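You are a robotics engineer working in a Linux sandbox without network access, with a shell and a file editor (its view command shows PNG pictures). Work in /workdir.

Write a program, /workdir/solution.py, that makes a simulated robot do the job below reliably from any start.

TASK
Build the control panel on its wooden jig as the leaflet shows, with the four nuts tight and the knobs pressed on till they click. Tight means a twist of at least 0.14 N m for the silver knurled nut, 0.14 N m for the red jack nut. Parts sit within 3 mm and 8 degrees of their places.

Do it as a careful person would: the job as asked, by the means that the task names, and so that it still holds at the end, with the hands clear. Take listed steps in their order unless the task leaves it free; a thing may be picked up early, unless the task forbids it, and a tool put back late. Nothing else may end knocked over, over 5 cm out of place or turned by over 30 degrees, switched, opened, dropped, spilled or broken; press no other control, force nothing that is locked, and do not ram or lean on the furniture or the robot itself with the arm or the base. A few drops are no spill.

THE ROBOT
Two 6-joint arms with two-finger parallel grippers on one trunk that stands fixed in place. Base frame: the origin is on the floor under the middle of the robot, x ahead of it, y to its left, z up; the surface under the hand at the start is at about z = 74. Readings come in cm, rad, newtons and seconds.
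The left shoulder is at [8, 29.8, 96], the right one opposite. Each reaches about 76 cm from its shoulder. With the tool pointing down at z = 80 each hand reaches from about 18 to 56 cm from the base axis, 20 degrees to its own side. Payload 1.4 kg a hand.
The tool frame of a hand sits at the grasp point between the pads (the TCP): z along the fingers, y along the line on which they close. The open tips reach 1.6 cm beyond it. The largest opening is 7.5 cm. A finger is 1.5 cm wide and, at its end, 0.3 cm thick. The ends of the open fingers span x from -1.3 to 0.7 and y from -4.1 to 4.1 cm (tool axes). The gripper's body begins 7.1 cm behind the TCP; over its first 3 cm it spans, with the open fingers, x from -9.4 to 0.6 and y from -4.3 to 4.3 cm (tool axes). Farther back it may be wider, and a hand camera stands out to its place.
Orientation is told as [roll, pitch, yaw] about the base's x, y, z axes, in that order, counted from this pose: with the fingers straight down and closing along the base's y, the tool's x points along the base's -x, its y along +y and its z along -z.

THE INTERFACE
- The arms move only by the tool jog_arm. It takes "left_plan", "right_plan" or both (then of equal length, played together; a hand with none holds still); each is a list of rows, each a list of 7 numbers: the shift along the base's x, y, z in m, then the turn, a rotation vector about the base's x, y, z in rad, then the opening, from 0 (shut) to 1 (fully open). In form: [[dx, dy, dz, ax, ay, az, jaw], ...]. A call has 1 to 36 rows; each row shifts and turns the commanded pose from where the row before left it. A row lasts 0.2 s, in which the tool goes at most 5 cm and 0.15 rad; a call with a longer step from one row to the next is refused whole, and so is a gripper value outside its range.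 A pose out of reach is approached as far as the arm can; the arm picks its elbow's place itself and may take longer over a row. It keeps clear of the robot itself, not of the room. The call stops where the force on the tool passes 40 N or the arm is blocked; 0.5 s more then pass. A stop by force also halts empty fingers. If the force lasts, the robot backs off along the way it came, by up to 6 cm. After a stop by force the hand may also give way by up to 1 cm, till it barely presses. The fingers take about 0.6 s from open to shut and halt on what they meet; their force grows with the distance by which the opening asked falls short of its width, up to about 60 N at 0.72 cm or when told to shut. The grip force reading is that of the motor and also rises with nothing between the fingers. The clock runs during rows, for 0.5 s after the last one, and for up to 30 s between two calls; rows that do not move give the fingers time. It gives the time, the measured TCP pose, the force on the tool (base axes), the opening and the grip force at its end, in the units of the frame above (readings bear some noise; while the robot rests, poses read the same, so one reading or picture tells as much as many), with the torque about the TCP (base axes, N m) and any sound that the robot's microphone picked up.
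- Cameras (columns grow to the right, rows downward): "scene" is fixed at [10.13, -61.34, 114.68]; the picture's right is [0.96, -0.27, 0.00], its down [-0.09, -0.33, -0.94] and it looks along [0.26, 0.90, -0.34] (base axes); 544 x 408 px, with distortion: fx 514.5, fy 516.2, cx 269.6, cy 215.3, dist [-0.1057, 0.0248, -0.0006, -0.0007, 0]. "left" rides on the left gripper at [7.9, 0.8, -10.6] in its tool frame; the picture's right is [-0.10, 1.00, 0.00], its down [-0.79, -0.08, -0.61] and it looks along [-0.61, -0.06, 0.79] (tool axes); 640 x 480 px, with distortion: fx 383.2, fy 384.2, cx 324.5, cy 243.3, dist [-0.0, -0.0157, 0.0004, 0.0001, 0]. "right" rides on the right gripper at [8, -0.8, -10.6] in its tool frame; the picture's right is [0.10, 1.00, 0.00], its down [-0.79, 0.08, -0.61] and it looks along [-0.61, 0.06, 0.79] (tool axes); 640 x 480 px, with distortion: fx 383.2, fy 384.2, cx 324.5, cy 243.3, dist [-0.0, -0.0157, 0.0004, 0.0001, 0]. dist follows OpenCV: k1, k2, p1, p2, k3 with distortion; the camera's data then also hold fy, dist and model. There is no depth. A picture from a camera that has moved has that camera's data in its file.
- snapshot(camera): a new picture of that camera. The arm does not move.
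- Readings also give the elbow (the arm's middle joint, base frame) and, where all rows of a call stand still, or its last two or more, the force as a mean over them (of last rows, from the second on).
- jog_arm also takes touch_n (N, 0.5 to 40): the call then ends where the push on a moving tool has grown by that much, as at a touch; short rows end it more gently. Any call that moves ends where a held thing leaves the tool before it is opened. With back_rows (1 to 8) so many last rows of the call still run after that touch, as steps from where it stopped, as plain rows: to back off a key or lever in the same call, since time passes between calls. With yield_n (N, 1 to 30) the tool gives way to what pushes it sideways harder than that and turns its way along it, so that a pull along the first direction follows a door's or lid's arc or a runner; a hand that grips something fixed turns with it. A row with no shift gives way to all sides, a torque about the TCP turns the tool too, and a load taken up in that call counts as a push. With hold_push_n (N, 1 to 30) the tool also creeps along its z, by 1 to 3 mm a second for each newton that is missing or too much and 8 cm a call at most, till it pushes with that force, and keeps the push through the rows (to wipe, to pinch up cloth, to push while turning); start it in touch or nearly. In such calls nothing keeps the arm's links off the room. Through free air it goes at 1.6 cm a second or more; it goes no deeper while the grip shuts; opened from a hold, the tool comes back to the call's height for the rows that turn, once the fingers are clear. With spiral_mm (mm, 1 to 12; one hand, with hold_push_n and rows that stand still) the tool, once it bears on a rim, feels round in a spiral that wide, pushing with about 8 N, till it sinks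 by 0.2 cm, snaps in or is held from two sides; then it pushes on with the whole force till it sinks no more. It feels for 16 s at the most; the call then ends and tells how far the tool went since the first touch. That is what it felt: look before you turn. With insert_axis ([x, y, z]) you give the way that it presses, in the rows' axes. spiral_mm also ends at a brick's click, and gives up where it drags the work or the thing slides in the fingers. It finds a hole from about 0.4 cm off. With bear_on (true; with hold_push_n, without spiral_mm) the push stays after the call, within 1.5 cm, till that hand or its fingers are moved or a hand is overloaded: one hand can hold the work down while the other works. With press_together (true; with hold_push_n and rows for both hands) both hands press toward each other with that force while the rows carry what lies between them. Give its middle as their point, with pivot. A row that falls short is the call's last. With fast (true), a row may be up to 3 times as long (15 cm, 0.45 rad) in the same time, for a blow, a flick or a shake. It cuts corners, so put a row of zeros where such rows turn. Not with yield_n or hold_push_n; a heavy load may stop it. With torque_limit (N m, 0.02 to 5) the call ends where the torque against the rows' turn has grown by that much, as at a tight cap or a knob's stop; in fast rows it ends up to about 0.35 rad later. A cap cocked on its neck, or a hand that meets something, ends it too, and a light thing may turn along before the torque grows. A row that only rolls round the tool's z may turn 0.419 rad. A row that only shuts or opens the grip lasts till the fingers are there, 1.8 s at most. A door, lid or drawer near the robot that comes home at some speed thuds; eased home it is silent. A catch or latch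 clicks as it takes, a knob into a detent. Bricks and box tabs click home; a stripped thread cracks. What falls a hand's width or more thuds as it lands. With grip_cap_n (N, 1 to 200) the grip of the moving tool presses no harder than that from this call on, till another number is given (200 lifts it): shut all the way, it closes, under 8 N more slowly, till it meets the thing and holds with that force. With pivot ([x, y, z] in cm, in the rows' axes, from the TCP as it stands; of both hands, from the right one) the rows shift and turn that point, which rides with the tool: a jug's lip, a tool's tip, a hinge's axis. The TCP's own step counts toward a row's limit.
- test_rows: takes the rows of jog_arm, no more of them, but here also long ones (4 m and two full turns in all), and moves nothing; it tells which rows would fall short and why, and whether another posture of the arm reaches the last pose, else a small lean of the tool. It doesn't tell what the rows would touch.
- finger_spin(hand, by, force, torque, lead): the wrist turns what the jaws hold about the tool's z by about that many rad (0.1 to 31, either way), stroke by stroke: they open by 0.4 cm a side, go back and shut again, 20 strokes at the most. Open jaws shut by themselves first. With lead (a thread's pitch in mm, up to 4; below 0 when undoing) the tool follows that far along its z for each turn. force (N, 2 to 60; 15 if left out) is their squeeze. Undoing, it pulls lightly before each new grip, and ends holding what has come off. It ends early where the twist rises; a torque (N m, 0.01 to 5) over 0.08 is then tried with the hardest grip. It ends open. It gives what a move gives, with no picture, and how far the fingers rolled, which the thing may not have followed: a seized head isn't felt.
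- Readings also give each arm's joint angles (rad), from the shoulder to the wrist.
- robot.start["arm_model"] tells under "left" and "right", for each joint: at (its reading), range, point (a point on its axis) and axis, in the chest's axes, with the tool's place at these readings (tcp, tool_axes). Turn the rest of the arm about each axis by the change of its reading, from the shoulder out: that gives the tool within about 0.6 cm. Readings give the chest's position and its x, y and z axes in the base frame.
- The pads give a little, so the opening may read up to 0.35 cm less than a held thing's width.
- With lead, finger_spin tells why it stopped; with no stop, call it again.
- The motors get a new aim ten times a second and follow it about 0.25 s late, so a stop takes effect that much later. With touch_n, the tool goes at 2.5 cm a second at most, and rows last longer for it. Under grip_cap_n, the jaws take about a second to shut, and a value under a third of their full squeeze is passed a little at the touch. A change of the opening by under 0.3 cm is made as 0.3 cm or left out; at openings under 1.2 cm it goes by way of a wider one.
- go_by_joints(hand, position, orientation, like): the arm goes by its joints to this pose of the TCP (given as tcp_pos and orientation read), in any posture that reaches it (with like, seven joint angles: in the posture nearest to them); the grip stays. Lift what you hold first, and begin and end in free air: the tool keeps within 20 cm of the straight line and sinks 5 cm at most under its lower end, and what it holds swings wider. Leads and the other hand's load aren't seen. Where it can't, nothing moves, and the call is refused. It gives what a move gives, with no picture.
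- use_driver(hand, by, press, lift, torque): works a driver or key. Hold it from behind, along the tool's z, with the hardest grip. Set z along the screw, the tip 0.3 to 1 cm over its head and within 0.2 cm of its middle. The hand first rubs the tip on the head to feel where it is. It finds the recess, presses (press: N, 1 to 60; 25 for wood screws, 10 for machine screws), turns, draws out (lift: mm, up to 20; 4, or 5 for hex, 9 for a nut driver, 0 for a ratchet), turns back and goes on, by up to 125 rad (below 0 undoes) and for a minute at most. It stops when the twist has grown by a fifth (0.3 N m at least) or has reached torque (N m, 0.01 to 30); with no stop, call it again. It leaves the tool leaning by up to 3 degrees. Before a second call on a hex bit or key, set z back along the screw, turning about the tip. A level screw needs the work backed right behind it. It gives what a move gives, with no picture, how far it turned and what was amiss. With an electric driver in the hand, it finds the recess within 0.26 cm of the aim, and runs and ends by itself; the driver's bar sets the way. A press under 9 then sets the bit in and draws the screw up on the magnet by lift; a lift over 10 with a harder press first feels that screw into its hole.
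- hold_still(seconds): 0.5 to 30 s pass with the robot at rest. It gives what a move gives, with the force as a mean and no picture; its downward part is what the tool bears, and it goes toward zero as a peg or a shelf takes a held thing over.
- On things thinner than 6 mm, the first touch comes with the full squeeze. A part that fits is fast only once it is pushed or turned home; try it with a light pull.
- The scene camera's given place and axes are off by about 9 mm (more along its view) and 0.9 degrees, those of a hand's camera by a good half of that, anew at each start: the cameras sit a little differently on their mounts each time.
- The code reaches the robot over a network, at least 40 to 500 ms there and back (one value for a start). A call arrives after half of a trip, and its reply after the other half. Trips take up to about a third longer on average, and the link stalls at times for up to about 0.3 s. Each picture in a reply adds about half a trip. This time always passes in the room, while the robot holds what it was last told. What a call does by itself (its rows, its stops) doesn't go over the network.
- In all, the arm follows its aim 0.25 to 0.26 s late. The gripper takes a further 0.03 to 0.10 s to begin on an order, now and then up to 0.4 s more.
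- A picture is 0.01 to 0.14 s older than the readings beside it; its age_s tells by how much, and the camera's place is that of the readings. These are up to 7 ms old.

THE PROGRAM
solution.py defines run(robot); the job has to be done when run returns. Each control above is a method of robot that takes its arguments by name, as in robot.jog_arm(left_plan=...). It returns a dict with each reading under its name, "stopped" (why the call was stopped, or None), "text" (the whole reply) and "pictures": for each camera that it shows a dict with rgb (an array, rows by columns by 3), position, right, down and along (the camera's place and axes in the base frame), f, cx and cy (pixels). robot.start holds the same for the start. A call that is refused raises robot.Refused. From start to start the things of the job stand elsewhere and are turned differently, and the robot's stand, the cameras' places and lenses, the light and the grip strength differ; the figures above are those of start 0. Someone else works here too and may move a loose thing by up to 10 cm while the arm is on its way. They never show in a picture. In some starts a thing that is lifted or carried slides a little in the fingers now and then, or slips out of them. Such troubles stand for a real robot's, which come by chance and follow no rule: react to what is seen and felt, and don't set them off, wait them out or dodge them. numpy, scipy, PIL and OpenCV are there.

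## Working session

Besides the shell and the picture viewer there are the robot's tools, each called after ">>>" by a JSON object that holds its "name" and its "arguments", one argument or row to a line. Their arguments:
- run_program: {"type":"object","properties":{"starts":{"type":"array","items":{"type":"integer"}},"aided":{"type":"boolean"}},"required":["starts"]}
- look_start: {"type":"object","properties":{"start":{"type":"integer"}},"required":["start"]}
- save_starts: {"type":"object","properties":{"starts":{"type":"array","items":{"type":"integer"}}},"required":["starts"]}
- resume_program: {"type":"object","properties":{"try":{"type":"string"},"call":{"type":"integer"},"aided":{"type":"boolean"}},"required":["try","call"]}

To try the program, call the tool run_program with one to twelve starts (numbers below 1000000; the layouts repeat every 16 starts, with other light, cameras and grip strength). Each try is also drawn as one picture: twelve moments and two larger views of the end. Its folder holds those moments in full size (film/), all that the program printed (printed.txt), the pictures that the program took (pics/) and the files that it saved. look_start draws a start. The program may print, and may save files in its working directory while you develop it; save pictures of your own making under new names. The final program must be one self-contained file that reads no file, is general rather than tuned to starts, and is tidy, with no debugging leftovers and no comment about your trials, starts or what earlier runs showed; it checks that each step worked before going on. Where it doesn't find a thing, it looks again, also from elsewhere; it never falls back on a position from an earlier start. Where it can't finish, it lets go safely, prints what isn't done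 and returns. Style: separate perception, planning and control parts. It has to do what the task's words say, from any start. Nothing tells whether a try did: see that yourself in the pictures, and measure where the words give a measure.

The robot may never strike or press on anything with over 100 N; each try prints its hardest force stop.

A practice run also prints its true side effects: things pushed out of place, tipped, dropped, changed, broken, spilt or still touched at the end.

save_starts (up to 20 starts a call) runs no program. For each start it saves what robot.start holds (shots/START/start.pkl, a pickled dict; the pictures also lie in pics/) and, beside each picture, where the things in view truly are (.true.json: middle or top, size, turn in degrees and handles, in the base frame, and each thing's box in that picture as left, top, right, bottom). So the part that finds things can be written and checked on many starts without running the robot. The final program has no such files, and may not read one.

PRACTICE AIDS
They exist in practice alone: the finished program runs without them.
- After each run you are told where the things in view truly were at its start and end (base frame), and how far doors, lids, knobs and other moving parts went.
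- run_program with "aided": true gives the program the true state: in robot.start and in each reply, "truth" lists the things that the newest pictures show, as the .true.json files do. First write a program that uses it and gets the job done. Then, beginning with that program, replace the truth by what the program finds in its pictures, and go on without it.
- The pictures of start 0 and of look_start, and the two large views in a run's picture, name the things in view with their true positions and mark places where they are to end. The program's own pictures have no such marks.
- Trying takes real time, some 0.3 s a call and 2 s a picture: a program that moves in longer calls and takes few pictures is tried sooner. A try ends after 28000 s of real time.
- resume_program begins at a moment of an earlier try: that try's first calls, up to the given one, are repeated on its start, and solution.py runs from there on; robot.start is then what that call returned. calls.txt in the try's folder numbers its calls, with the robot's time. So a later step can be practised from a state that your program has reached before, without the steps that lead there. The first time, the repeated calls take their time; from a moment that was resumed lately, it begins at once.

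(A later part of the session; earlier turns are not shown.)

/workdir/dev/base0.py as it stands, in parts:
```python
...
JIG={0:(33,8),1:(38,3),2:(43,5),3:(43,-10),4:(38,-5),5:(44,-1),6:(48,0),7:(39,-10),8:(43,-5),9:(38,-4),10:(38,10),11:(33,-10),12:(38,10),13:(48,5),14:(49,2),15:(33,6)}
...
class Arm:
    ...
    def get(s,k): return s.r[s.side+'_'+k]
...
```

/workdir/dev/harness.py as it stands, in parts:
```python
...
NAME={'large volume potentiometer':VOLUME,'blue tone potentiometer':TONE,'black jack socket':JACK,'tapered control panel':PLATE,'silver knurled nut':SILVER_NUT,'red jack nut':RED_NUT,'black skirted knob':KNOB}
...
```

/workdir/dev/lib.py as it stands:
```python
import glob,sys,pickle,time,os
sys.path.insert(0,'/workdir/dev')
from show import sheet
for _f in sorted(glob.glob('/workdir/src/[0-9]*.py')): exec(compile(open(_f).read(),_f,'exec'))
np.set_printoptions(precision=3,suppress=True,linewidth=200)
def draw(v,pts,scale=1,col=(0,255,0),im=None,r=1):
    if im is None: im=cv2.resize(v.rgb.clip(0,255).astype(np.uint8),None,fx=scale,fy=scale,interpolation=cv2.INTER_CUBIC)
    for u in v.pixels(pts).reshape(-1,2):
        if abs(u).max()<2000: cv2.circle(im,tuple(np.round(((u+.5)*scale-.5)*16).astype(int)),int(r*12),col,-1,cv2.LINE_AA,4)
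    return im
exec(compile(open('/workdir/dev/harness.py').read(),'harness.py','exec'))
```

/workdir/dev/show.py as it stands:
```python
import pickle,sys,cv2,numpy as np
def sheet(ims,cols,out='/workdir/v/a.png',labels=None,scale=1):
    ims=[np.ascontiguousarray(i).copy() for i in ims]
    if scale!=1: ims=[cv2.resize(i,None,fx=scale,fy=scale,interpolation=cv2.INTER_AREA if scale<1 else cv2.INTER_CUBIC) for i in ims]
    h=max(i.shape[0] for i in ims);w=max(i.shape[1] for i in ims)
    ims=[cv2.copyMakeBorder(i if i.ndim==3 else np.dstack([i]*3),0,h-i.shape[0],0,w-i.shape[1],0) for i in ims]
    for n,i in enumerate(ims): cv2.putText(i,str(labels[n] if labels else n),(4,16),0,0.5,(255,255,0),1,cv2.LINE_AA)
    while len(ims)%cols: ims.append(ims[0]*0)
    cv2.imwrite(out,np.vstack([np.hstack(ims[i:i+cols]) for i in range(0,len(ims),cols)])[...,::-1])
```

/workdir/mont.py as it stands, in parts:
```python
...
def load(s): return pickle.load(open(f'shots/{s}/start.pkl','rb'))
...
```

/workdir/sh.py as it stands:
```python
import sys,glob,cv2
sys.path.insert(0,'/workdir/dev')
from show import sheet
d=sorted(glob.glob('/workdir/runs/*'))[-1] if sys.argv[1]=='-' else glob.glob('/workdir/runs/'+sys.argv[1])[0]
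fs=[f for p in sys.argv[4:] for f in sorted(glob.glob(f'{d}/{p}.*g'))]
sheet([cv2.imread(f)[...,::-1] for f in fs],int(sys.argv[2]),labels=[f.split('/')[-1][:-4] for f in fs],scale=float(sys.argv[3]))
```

```bash
cd /workdir; d=$(ls -d runs/* | tail -1); echo $d; grep -v '  open' $d/printed.txt | sed 's/np.float64//; s/array//' | cut -c1-150 | head -48;  python sh.py - 4 .6 'k*' 'n*' 'm*'
```

```text
runs/012_start1
fit [0.114 0.01  0.058 0.    0.    0.   ] 0.8026315789473685 False
at grasp   421 p [ 3.17 17.32 -0.3 ] aim-told [0.06 0.12 0.04] F [-1.7  0.5  1.1] M [-0.01, 0.0, -0.03] o 3.58 0.1
shut       422 p [ 3.18 17.34 -0.34] aim-told [0.04 0.04 0.08] F [0.  0.2 0.4] M [0.0, -0.01, -0.01] o 1.89 49.6
inhand k0 [ 0.04 -0.01  0.02] [-0.  -0.2  0. ] 0.96 0.0 y -0.015
inhand k1 [0.   0.01 0.01] [ 0.1 -0.2  0. ] 0.89 0.0 y -0.008
part at [0.05  0.012 0.289] [0.  0.4 0.2]
  down0.0  432 [ 0.13  0.08 -0.07] [ 0.1 -0.  -0.1] F [ 0.5  0.  -0.2] M [-0.01, 0.0, 0.05] 1.86
  down-0.2 433 [ 0.12  0.08 -0.12] [ 0.1 -0.  -0.1] F [ 1.3 -1.   0.6] M [0.03, 0.02, 0.03] 1.86
  down-0.4 434 [ 0.06  0.06 -0.33] [-0.   0.1 -0.1] F [0.7 0.  0.5] M [-0.03, 0.01, -0.01] 1.86
  down-0.6 435 [ 0.06  0.06 -0.5 ] [ 0.   0.2 -0.1] F [-0.3 -0.3  0.1] M [-0.01, 0.03, -0.01] 1.86
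  down-0.8 436 [ 0.08  0.06 -0.66] [ 0.   0.2 -0.1] F [-0.2 -0.1  0.2] M [-0.01, 0.03, 0.01] 1.86
  down-1.0 437 [ 0.11  0.02 -0.84] [ 0.   0.2 -0.1] F [-0.6  0.1 -0.1] M [0.01, 0.06, 0.01] 1.86
  down-1.2 438 [ 0.08 -0.01 -0.98] [-0.   0.1 -0.2] F [2.6 0.  3.9] M [0.03, 0.05, 0.01] 1.86
  down-1.4 439 [ 0.06  0.   -1.03] [ 0.   0.2 -0.2] F [-0.6  0.4  3.9] M [-0.02, 0.0, -0.01] 1.86
  down-1.6 440 [ 0.05  0.01 -1.08] [ 0.   0.2 -0.1] F [-0.9  0.9  9. ] M [0.03, -0.03, -0.03] 1.86
  down-1.8 441 [ 0.02  0.01 -1.12] [ 0.   0.3 -0.1] F [ 1.6 -0.8 13.3] M [0.0, -0.05, -0.01] 1.86
  down-2.0 442 [-0.02  0.01 -1.17] [ 0.   0.4 -0.1] F [-0.6 -0.2 15.5] M [-0.02, -0.02, 0.01] 1.86
[443] heard: snap
  down-2.2 443 [-0.04  0.   -1.29] [-0.   0.4 -0.1] F [-0.6 -0.2 15.5] M [0.09, 0.04, -0.02] 1.86
  down-2.4 444 [-0.06  0.   -1.32] [ 0.   0.4 -0.1] F [ 0.3 -0.4 17.7] M [0.09, 0.04, 0.03] 1.86
  down-2.6 445 [-0.12  0.01 -1.36] [-0.   0.5 -0.1] F [ 1.5 -2.  23.2] M [0.08, -0.01, 0.03] 1.86
  down-2.8 446 [-0.22 -0.02 -1.44] [-0.1  1.1  0. ] F [ 1.  -1.6 25. ] M [0.01, -0.07, -0.04] 1.86
  down-3.0 447 [-0.31  0.05 -1.52] [-0.1  1.1  0.2] F [ 0.1 -2.1 27.3] M [0.05, -0.08, 0.02] 1.86
inhand k2 [-0.01  0.    0.02] [ 0.1 -0.1  0. ] 0.96 0.0 y -0.005
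   truth (([0.8 , 6.6 , 1.95]), (-19.0))
   truth (([0.8 , 6.6 , 1.95]), (-20.0))
fit [ 0.289  0.01   0.022  0.    -0.    -0.   ] 0.7865168539325843 False
at grasp   465 p [14.14 -2.38 -0.73] aim-told [-0.08  0.07 -0.07] F [-0.4  0.9  4.9] M [0.13, 0.01, 0.04] o 3.78 0.1
shut       466 p [14.22 -2.42 -0.65] aim-told [-0.24 -0.   -0.15] F [-0.3  0.3  2.8] M [0.06, 0.05, 0.0] o 2.05 19.3
inhand n0 [-0.18 -0.02 -0.05] [0.  0.3 0. ] 0.91 0.0 y -0.017
inhand n1 [ 0.02  0.   -0.01] [-0.   0.3 -0. ] 0.87 0.0 y -0.014
part at [ 0.222 -0.03   1.173] [-0.2 -0.2 -0.2]
  down0.8  480 [0.11 0.04 0.81] [-0.1 -0.2 -0.2] F [-0.1 -0.1  0.5] M [0.01, 0.02, -0.01] 2.02
  down0.6  481 [ 0.14 -0.    0.63] [-0.  -0.1 -0.2] F [ 0.1  0.1 -0.1] M [0.02, 0.03, 0.01] 2.02
  down0.4  482 [0.15 0.   0.52] [-0.1 -0.1 -0.2] F [-0.4  0.4  1. ] M [-0.02, -0.01, -0.04] 2.02
35.94671368598938
  turn0    483 [ 0.03 -0.17  0.51] [   0.4   -0.4 -114.5] F [ 0.6  0.3 -0.3] M [0.0, -0.04, -0.01] 2.02
  seen nut False [ 0.066 -0.038  1.4  ] 1.0 0.73
   truth (([ 0.9, -6.6,  1.4]), (49.0))
  turn1    488 [ 0.04 -0.15  0.73] [  -0.2   -0.1 -114.2] F [ 2.3 -1.7  0.8] M [0.01, 0.04, 0.09] 2.02
  seen nut True [ 0.009 -0.01   1.344] 0.7 0.74
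   truth (([ 0.9, -6.6,  1.4]), (-63.0))
  turn2    493 [-0.04 -0.03  0.66] [   0.1   -0.1 -114.4] F [-3.3  0.7  0.2] M [-0.02, -0.01, 0.03] 2.05
  turn3    497 [0.09 0.01 0.64] [   0.5   -0.2 -114.3] F [-0.9  0.1 -0.7] M [0.0, -0.04, 0.04] 2.02
  turn4    501 [0.08 0.   0.6 ] [   0.1    0.1 -114.1] F [ 0.9 -1.4  0.1] M [-0.01, 0.04, 0.05] 1.98
  turn5    505 [ 0.04 -0.02  0.57] [   0.4    0.4 -114.4] F [-2.5  1.   0.1] M [-0.01, 0.02, 0.04] 1.98
  turn6    509 [ 0.13 -0.03  0.58] [   0.3    0.4 -114.4] F [-2.   0.3 -0.2] M [-0.01, -0.01, 0.04] 2.02
  turn7    513 [0.1  0.06 0.43] [   1.1    0.3 -114.2] F [-1.2  1.5  0.2] M [0.0, -0.06, 0.05] 2.02
```

View /workdir/v/a.png

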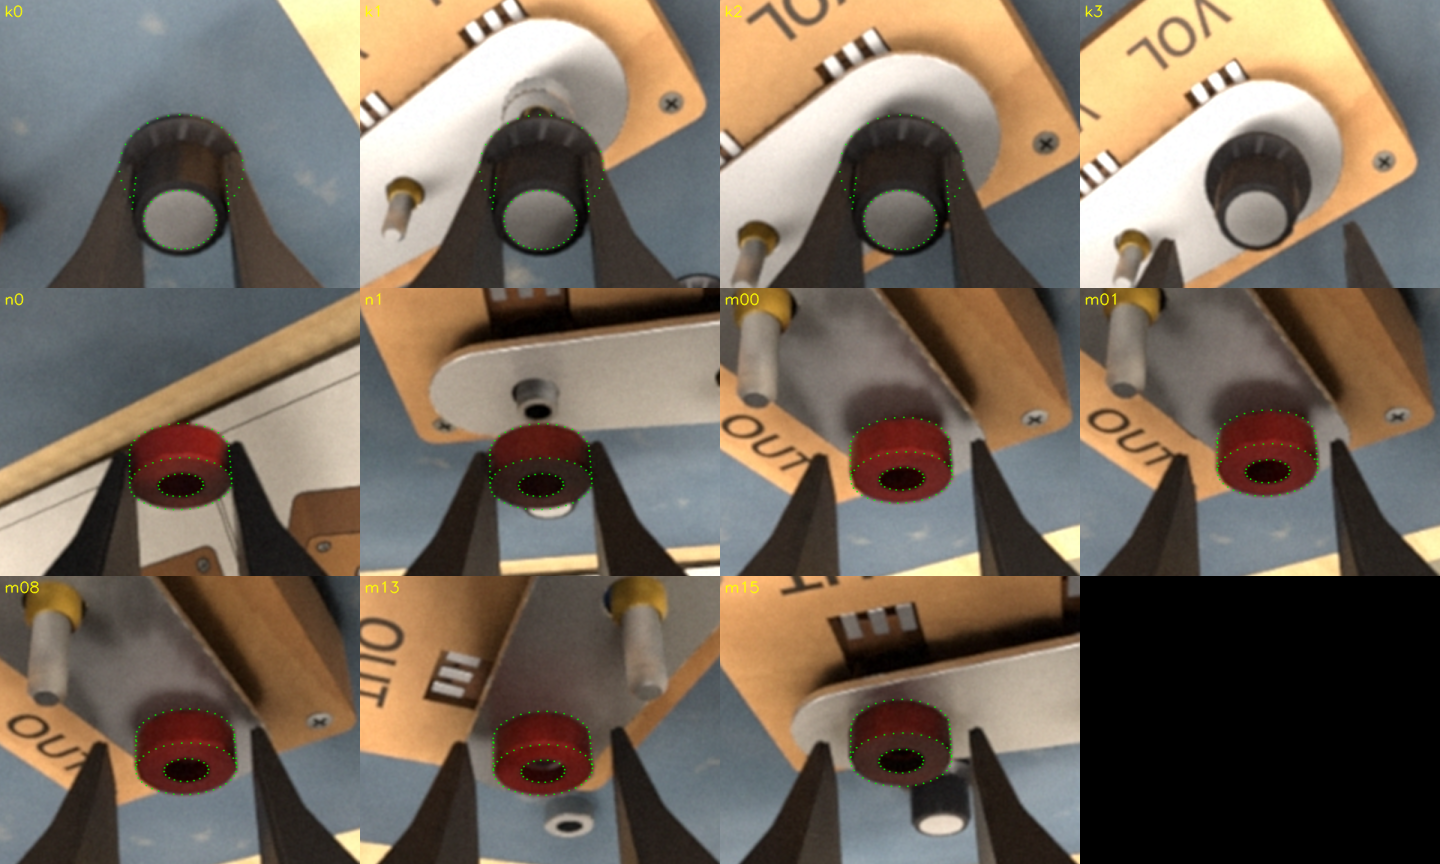

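```bash
cd /workdir/dev; cat > t5.py <<'EOF'
from lib import *
import json
from base0 import JIG as JJ
for s in range(16):
    T={}
    for f in glob.glob(f'../shots/{s}/**/*.true.json',recursive=True):
        j=json.load(open(f));j=j if isinstance(j,list) else j.get('things',j)
        for t in j: T[(t['name'],tuple(t.get('centre',t.get('top'))))]=t
    lf=[(t['centre'],t['size'],t['yaw']) for t in T.values() if 'leaflet' in t['name']]
    P=np.array([t['centre'][:2] for t in T.values() if t['name'] in NAME])-JJ[s]
    O=np.array([t['centre'] for t in T.values() if t['name'] not in NAME and 'leaf' not in t['name']])-np.r_[JJ[s],76.5]
    pl=[(t['centre'],t['size'],t['yaw']) for t in T.values() if NAME.get(t['name']) is PLATE]
    print(s,JJ[s],len(P),P.min(0),P.max(0),lf[:1],'|',pl, O[np.abs(O[:,1]).argmin()] if len(O) else '')
EOF
python t5.py
```

```text
0 (33, 8) 12 [-13.7 -18.7] [14.7 22.6] [] | [([25.3, 2.1, 74.8], [17.7, 4.1, 0.2], -86.0)] [ -6.  -26.   -0.7]
1 (38, 3) 12 [-10.9 -19.4] [14.6 20.7] [] | [([27.1, 2.8, 75.1], [17.7, 4.1, 0.2], -91.0)] [ -6.  -30.   -0.7]
2 (43, 5) 12 [-16.4 -15.1] [14.6 18.5] [] | [([32.0, 5.0, 75.1], [17.7, 4.1, 0.2], -90.0)] [ -6.  -28.   -0.7]
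3 (43, -10) 12 [-15.2 -20.2] [15.9 17.1] [] | [([35.9, -14.7, 74.7], [17.7, 4.1, 0.2], -85.0)] [ -6.  -28.   -0.7]
4 (38, -5) 12 [-11.9 -24.3] [16.8 17.2] [] | [([27.0, -5.0, 75.1], [17.7, 4.1, 0.2], -90.0)] [ -6.  -28.   -0.7]
5 (44, -1) 12 [-17.3 -22.1] [15.4 17.1] [] | [([33.1, -7.6, 74.9], [17.7, 4.1, 0.2], -53.0)] [ -7.  -27.   -0.7]
6 (48, 0) 12 [-14.9 -21.7] [12.1 20.3] [] | [([37.0, 0.0, 75.1], [17.7, 4.1, 0.2], -90.0)] [ -6.  -28.   -0.7]
7 (39, -10) 12 [ -7.  -21.1] [16.5 19.7] [] | [([32.0, -11.7, 74.1], [17.7, 4.1, 0.2], -91.0)] [ -7.  -28.   -0.7]
8 (43, -5) 12 [-14.5 -26.2] [14.3 13.6] [] | [([28.5, -9.0, 74.8], [17.7, 4.1, 0.2], -82.0)] [ -6.  -28.   -0.7]
9 (38, -4) 12 [-15.7 -21.7] [14.8 18.3] [] | [([27.2, -1.5, 75.1], [17.7, 4.1, 0.2], -92.0)] [ -6.  -29.   -0.7]
10 (38, 10) 12 [-15.4 -20.7] [17.8 15.8] [] | [([27.0, 10.0, 75.1], [17.7, 4.1, 0.2], -90.0)] [-11.7 -45.5  -0.3]
11 (33, -10) 11 [ -9.  -22.5] [12.3 17.7] [] | [([24.6, -10.2, 75.1], [17.7, 4.1, 0.2], -94.0)] [  2.  -28.   -0.7]
12 (38, 10) 11 [-11.5 -19.8] [14.8 18.9] [] | [([26.5, 11.6, 75.1], [17.7, 4.1, 0.2], -93.0)] [ -6.  -28.   -0.7]
13 (48, 5) 11 [-14.9 -19.2] [15.5 18.5] [] | [([36.1, 6.5, 75.1], [17.7, 4.1, 0.2], -94.0)] [ -6.  -32.   -0.7]
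14 (49, 2) 12 [-18.4 -24.4] [10.6 18.8] [] | [([38.7, 1.9, 75.1], [17.7, 4.1, 0.2], -89.0)] [ -7.  -34.   -0.7]
15 (33, 6) 12 [-14.1 -19.1] [12.4 18.6] [] | [([18.9, 11.7, 74.9], [17.7, 4.1, 0.2], -80.0)] [ -2.  -29.   -0.7]
```

```bash
cd /workdir; python - <<'EOF'
import cv2,glob,sys
sys.path.insert(0,'dev')
from show import sheet
fs=sorted(glob.glob('runs/012_start1/film/*'));print(fs[:3],len(fs))
sheet([cv2.imread(f)[...,::-1] for f in (fs[-1],fs[-3])],2)
EOF
```

```text
['runs/012_start1/film/00_416s.png', 'runs/012_start1/film/01_438s.png', 'runs/012_start1/film/02_487s.png'] 12
```

View /workdir/v/a.png

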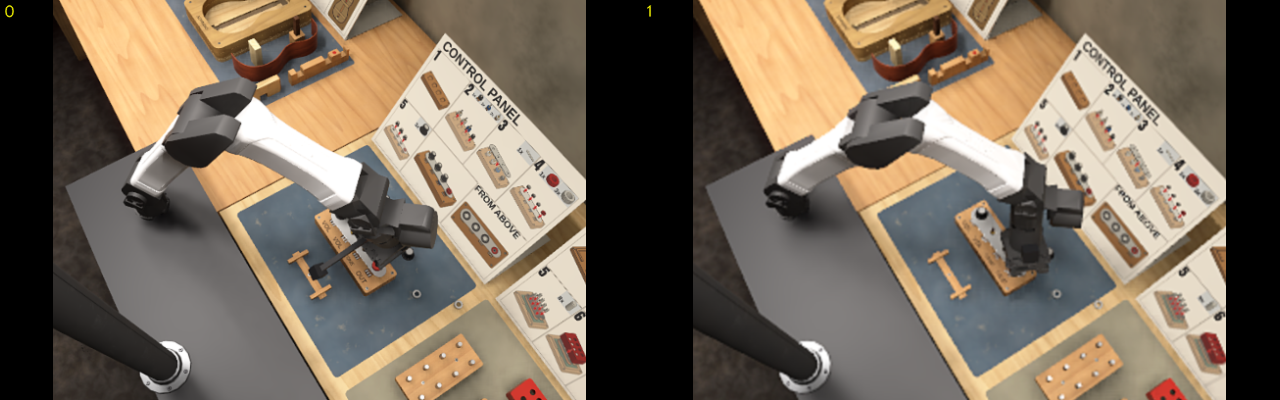

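```bash
cd /workdir; ls; ls src dev runs; wc -l src/* dev/*.py; cat src/10_geometry.py src/20_arm_model.py
```

```text
bev0.py
crop.py
dev
kin0.py
kin1.py
mm.py
mont.py
pics
runs
sh.py
shots
solution.py
src
start0
tr.py
v
dev:
__pycache__
base0.py
ck_a.pkl
ck_b.pkl
ck_c.pkl
ck_d.pkl
ck_e.pkl
core1.py
exp.py
fing1.py
fing2.py
fits.pkl
harness.py
jig1.py
jig2.py
jig3.py
kin2.py
kin3.py
lib.py
ortho.png
part1.py
part2.py
plate1.py
show.py
t1.py
t2.py
t3.py
t4.py
t5.py

runs:
002_start1
003_start1
004_start1
004_start14
004_start7
005_start1
006_start1
006_start20
006_start39
007_start1
008_start1
009_start1
010_start1
011_start1
012_start1

src:
10_geometry.py
20_arm_model.py
30_things.py
40_views.py
45_parts.py
70_arm.py
  139 src/10_geometry.py
  134 src/20_arm_model.py
  108 src/30_things.py
  280 src/40_views.py
   53 src/45_parts.py
  131 src/70_arm.py
   68 dev/base0.py
   68 dev/core1.py
   71 dev/exp.py
   30 dev/fing1.py
   63 dev/fing2.py
   41 dev/harness.py
   80 dev/jig1.py
   39 dev/jig2.py
   31 dev/jig3.py
   31 dev/kin2.py
   36 dev/kin3.py
   11 dev/lib.py
   36 dev/part1.py
   84 dev/part2.py
   31 dev/plate1.py
    9 dev/show.py
   17 dev/t1.py
   21 dev/t2.py
   12 dev/t3.py
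   12 dev/t4.py
   13 dev/t5.py
 1649 total
"""Builds the guitar control panel on its jig: parts, plate, nuts, knobs.

Lengths are in cm and angles in rad. All places are told in the jig's frame: the origin is the
middle of the jig's top, x points away from the robot, y to its left and z up. Each arm is
calibrated against the jig from its own camera, so readings are never trusted on their own.
"""
from dataclasses import dataclass, field

import cv2
import numpy as np
from scipy.spatial.transform import Rotation

# ======================================================================================
# Geometry
# ======================================================================================

UP = np.array([0.0, 0.0, 1.0])


def turn(vector):
    return cv2.Rodrigues(np.asarray(vector, float))[0]


def turn_about(axis, angle):
    """Rotations about the x, y or z axis (0, 1, 2) for an array of angles."""
    angle = np.asarray(angle, float)
    a, b = (axis + 1) % 3, (axis + 2) % 3
    out = np.zeros(angle.shape + (3, 3))
    out[..., axis, axis] = 1
    out[..., a, a] = out[..., b, b] = np.cos(angle)
    out[..., b, a] = np.sin(angle)
    out[..., a, b] = -np.sin(angle)
    return out


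def pose(rotation=np.eye(3), place=(0, 0, 0)):
    rotation, place = np.asarray(rotation, float), np.asarray(place, float)
    out = np.zeros(np.broadcast_shapes(rotation.shape[:-2], place.shape[:-1]) + (4, 4))
    out[..., :3, :3], out[..., :3, 3], out[..., 3, 3] = rotation, place, 1
    return out


def shift(x=0.0, y=0.0, z=0.0):
    return pose(place=(x, y, z))


def upright(place, yaw=0.0):
    return pose(turn_about(2, yaw), place)


def inverse(frame):
    return np.linalg.inv(frame)


def carry(frame, points):
    return np.asarray(points) @ frame[:3, :3].T + frame[:3, 3]


def twist(six):
    return pose(turn(six[3:6]), six[:3])


def untwist(frame):
    return np.concatenate([frame[..., :3, 3], Rotation.from_matrix(frame[..., :3, :3]).as_rotvec()], -1)


def heading(frame):
    return np.arctan2(frame[1, 0], frame[0, 0])


def lean(frame):
    return np.arccos(np.clip(frame[2, 2], -1, 1))


def wrap(angle):
    return (angle + np.pi) % (2 * np.pi) - np.pi


def norm(vector):
    return np.linalg.norm(vector, axis=-1)


def unit(vector):
    return vector / np.maximum(norm(vector), 1e-9)[..., None]


def hand_turn(yaw, tilt=0.0):
    """The tool pointing down, turned by yaw, its fingers tilted away from the camera's side."""
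    return turn_about(2, yaw) @ turn_about(1, np.pi - np.asarray(tilt))


def blend(start, end, count):
    """Poses along the straight way from start (left out) to end."""
    part = np.arange(1, count + 1)[:, None] / count
    swing = Rotation.from_matrix(end[:3, :3] @ start[:3, :3].T).as_rotvec()
    return pose(Rotation.from_rotvec(part * swing).as_matrix() @ start[:3, :3],
                start[:3, 3] + part * (end[:3, 3] - start[:3, 3]))


def arc(middle, radius, first=0.0, last=2 * np.pi, z=0.0):
    angle = np.linspace(first, last, 49)
    rx, ry = np.broadcast_to(radius, 2)
    return np.c_[middle[0] + rx * np.cos(angle), middle[1] + ry * np.sin(angle), np.full(49, z)]


def along(corners, count):
    """Evenly spread points on a polyline, and its directions there."""
    corners = np.array(corners, float)
    corners = np.pad(corners, ((0, 0), (0, 3 - corners.shape[1])))
    run = np.r_[0, np.cumsum(norm(np.diff(corners, axis=0)))]
    where = (np.arange(count) + 0.5) / count * run[-1]

    def at(way):
        return np.stack([np.interp(way, run, column) for column in corners.T], -1)

    return at(where), unit(at(where + 0.01) - at(where - 0.01))


def least_squares(misfit, guess, mean, information, weights=None, outlier=None, rounds=2):
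    """Gauss-Newton with a Gaussian prior; misfits beyond `outlier` lose their weight."""
    values = np.array(guess, float)
    for _ in range(rounds):
        now = misfit(values)
        slope = np.stack([(misfit(values + step) - now) / 1e-5 for step in 1e-5 * np.eye(len(values))], 1)
        base = np.ones(len(now)) if weights is None else weights
        change = np.zeros(len(values))
        for _ in range(4 if outlier else 1):
            weight = base / (1 + ((now + slope @ change) / outlier) ** 2) ** 2 if outlier else base
            total = slope.T @ (slope * weight[:, None]) + information
            change = -np.linalg.solve(total, slope.T @ (weight * now) + information @ (values - mean))
        values = values + change
    return values, total


def spread(*sigmas):
    """The information matrix of independent errors."""
    return np.diag(np.hstack(sigmas).astype(float) ** -2)


# ======================================================================================
# The arm's model
# ======================================================================================

JOINTS = [0, 1, 3, 4, 5, 6]
JOINT_LOW = np.array([-2.583, -1.536, 0.035, -1.536, 0.035, -2.059])
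JOINT_HIGH = np.array([3.019, 2.059, 3.054, 1.536, 3.107, 2.059])
UPPER_ARM, FOREARM, FOREARM_KINK, WRIST_LINK = 26.4, 25.224, 0.2402, 7.4
HUB_TO_TCP = np.array([4.4, 0.0, 16.63])
FULL_OPENING = 7.5
TIP = 1.6
FINGER_FRONT = 0.6
FINGER_BACK = [(-0.516, 1.6), (-1.753, 0.236), (-2.889, -1.5), (-4.286, -3.5), (-6.6, -7.1)]  # x, z
FINGER_THICKNESS = [(0.265, 1.6), (0.743, -1.108), (1.192, -2.2), (1.731, -3.5), (3.4, -7.1)]  # y, z


def finger_section(z):
    """How far the finger reaches back (x) and how thick it is, at a z of the tool."""
    back, thick = np.array(FINGER_BACK)[::-1], np.array(FINGER_THICKNESS)[::-1]
    return np.interp(z, back[:, 1], back[:, 0]), np.interp(z, thick[:, 1], thick[:, 0])


class Linkage:
    """Closed-form kinematics of one arm in the robot's base frame."""

    def __init__(self, side, chest):
        self.sense = -1 if side == "left" else 1
        self.root = np.array(chest) + [6, -30 * self.sense, 0]
        swing = (-0.4958, -0.5472, 1.6008) if side == "left" else (-0.5332, -0.4831, 1.4148)
        self.mount = pose(turn(swing), (7.95, -0.78 * self.sense, -10.63 if side == "left" else -10.77))

    def forward(self, q, stretch=(0, 0)):
        """The tool's pose, and the places of shoulder, elbow, wrist and hub."""
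        pitch = np.cumsum(q[..., 1:4], -1) - [0, FOREARM_KINK, 0]
        links = np.array([UPPER_ARM + stretch[0], FOREARM + stretch[1], WRIST_LINK])
        steps = np.stack([links * np.sin(pitch), 0 * pitch, links * np.cos(pitch)], -1)
        steps = np.concatenate([np.broadcast_to([2.0, 0, 0], steps[..., :1, :].shape), steps], -2)
        slew = turn_about(2, self.sense * q[..., 0])
        places = self.root + np.cumsum(steps, -2) @ np.swapaxes(slew, -1, -2)
        axes = (slew @ turn_about(1, pitch[..., 2]) @ turn_about(0, self.sense * (q[..., 4] - np.pi / 2))
                @ turn_about(2, self.sense * q[..., 5]))
        return pose(axes, places[..., 3, :] + axes @ HUB_TO_TCP), places

    def backward(self, tool, stretch=(0, 0)):
        """Joint angles for tool poses; out of reach, the elbow comes out straight."""
        hub = tool[..., :3, 3] - tool[..., :3, :3] @ HUB_TO_TCP - self.root
        slew = np.arctan2(hub[..., 1], hub[..., 0])
        axes = turn_about(2, -slew) @ tool[..., :3, :3]
        pitch = np.arctan2(axes[..., 0, 2], axes[..., 2, 2]) % (2 * np.pi)
        out = np.hypot(hub[..., 0], hub[..., 1]) - 2 - WRIST_LINK * np.sin(pitch)
        high = hub[..., 2] - WRIST_LINK * np.cos(pitch)
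        upper, fore = UPPER_ARM + stretch[0], FOREARM + stretch[1]
        bend = np.arccos(np.clip((out ** 2 + high ** 2 - upper ** 2 - fore ** 2) / (2 * upper * fore), -1, 1))
        shoulder = np.arctan2(out, high) - np.arctan2(fore * np.sin(bend), upper + fore * np.cos(bend))
        elbow = bend + FOREARM_KINK
        return np.stack([self.sense * slew, shoulder, elbow, pitch - shoulder - elbow,
                         np.pi / 2 - self.sense * np.arcsin(np.clip(axes[..., 1, 2], -1, 1)),
                         self.sense * np.arctan2(axes[..., 1, 0], axes[..., 1, 1])], -1)

    def levers(self, q):
        """Roughly how hard the arm's weight pulls on the four joints that bear it."""
        tool, places = self.forward(q * [0, 1, 1, 1, 1, 1])
        hand = tool[..., :3, 3] + tool[..., :3, :3] @ [-3.0, 0, -10]
        return np.stack([places[..., 2, 0] - 40, places[..., 2, 0] - places[..., 1, 0] - 20,
                         hand[..., 0] - places[..., 2, 0], hand[..., 1] - places[..., 3, 1]], -1) / 20


class Calibration:
    """Where one arm truly is over the jig, learnt from its camera's sightings of the jig."""

    STAND, OFFSET, MOUNT, SAG, STRETCH, PLAY = (slice(0, 6), slice(6, 12), slice(12, 18),
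                                                slice(18, 22), slice(22, 24), slice(24, 27))
    LOOSE_JOINTS = [0, 4, 5]

    def __init__(self, linkage):
        self.linkage = linkage
        self.mean = np.zeros(27)
        self.mean[:3] = 40, 0, 76.5
        self.information = spread(30, 30, 0.5, 0.015, 0.015, 0.2, 0.015, 0.02, 0.02, 0.07, 0.07, 0.07,
                                  [0.4] * 3, [0.006] * 3, [0.006] * 4, [0.25] * 2, [0.0015] * 3)
        self.values = self.mean.copy()
        self.sightings = []

    @property
    def stand(self):
        """The robot's base frame."""
        return inverse(twist(self.values[self.STAND]))

    @property
    def mount(self):
        return twist(self.values[self.MOUNT]) @ self.linkage.mount

    def set_mount(self, values, information):
        self.mean[self.MOUNT] = self.values[self.MOUNT] = values
        self.information[self.MOUNT, self.MOUNT] = information

    def errors(self, q, play, values):
        error = np.broadcast_to(values[self.OFFSET], q.shape).copy()
        error[..., 1:5] += values[self.SAG] * self.linkage.levers(q)
        error[..., self.LOOSE_JOINTS] += values[self.PLAY] * play
        return error

    def forward(self, q, play=0.0, values=None):
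        values = self.values if values is None else values
        tool, places = self.linkage.forward(q + self.errors(q, play, values), values[self.STRETCH])
        stand = inverse(twist(values[self.STAND]))
        return stand @ tool, carry(stand, places)

    def backward(self, tool, play=0.0):
        true = self.linkage.backward(twist(self.values[self.STAND]) @ tool, self.values[self.STRETCH])
        return true - self.errors(true - self.values[self.OFFSET], play, self.values)

    def slack(self, q):
        """How far joint readings are from the nearest limit, the stretched elbow included."""
        room = np.minimum(q - JOINT_LOW, JOINT_HIGH - q).min(-1)
        straight = FOREARM_KINK + max(0.0, -self.values[self.OFFSET][2])
        return np.minimum(room, (q[..., 2] - straight - 0.3) / 2)

    def learn(self, q, play, eye, covariance):
        """Takes in a camera pose over the jig; the covariance is that of the tool's pose."""
        steadiness = np.diag(np.r_[[0.03] * 3, [0.0012] * 3] ** 2)
        self.sightings.append((q, play, eye, np.linalg.inv(np.linalg.cholesky(covariance + steadiness))))
        q, play, eyes, whiten = (np.array(column) for column in zip(*self.sightings[-80:]))

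        def misfit(values):
            seen = eyes @ inverse(twist(values[self.MOUNT]) @ self.linkage.mount)
            gap = untwist(inverse(self.forward(q, play, values)[0]) @ seen)
            return (whiten @ gap[..., None]).ravel()

        first = len(q) < 8
        self.values, _ = least_squares(misfit, self.values, self.mean, self.information,
                                       outlier=None if first else 6.0, rounds=4 if first else 1)
```

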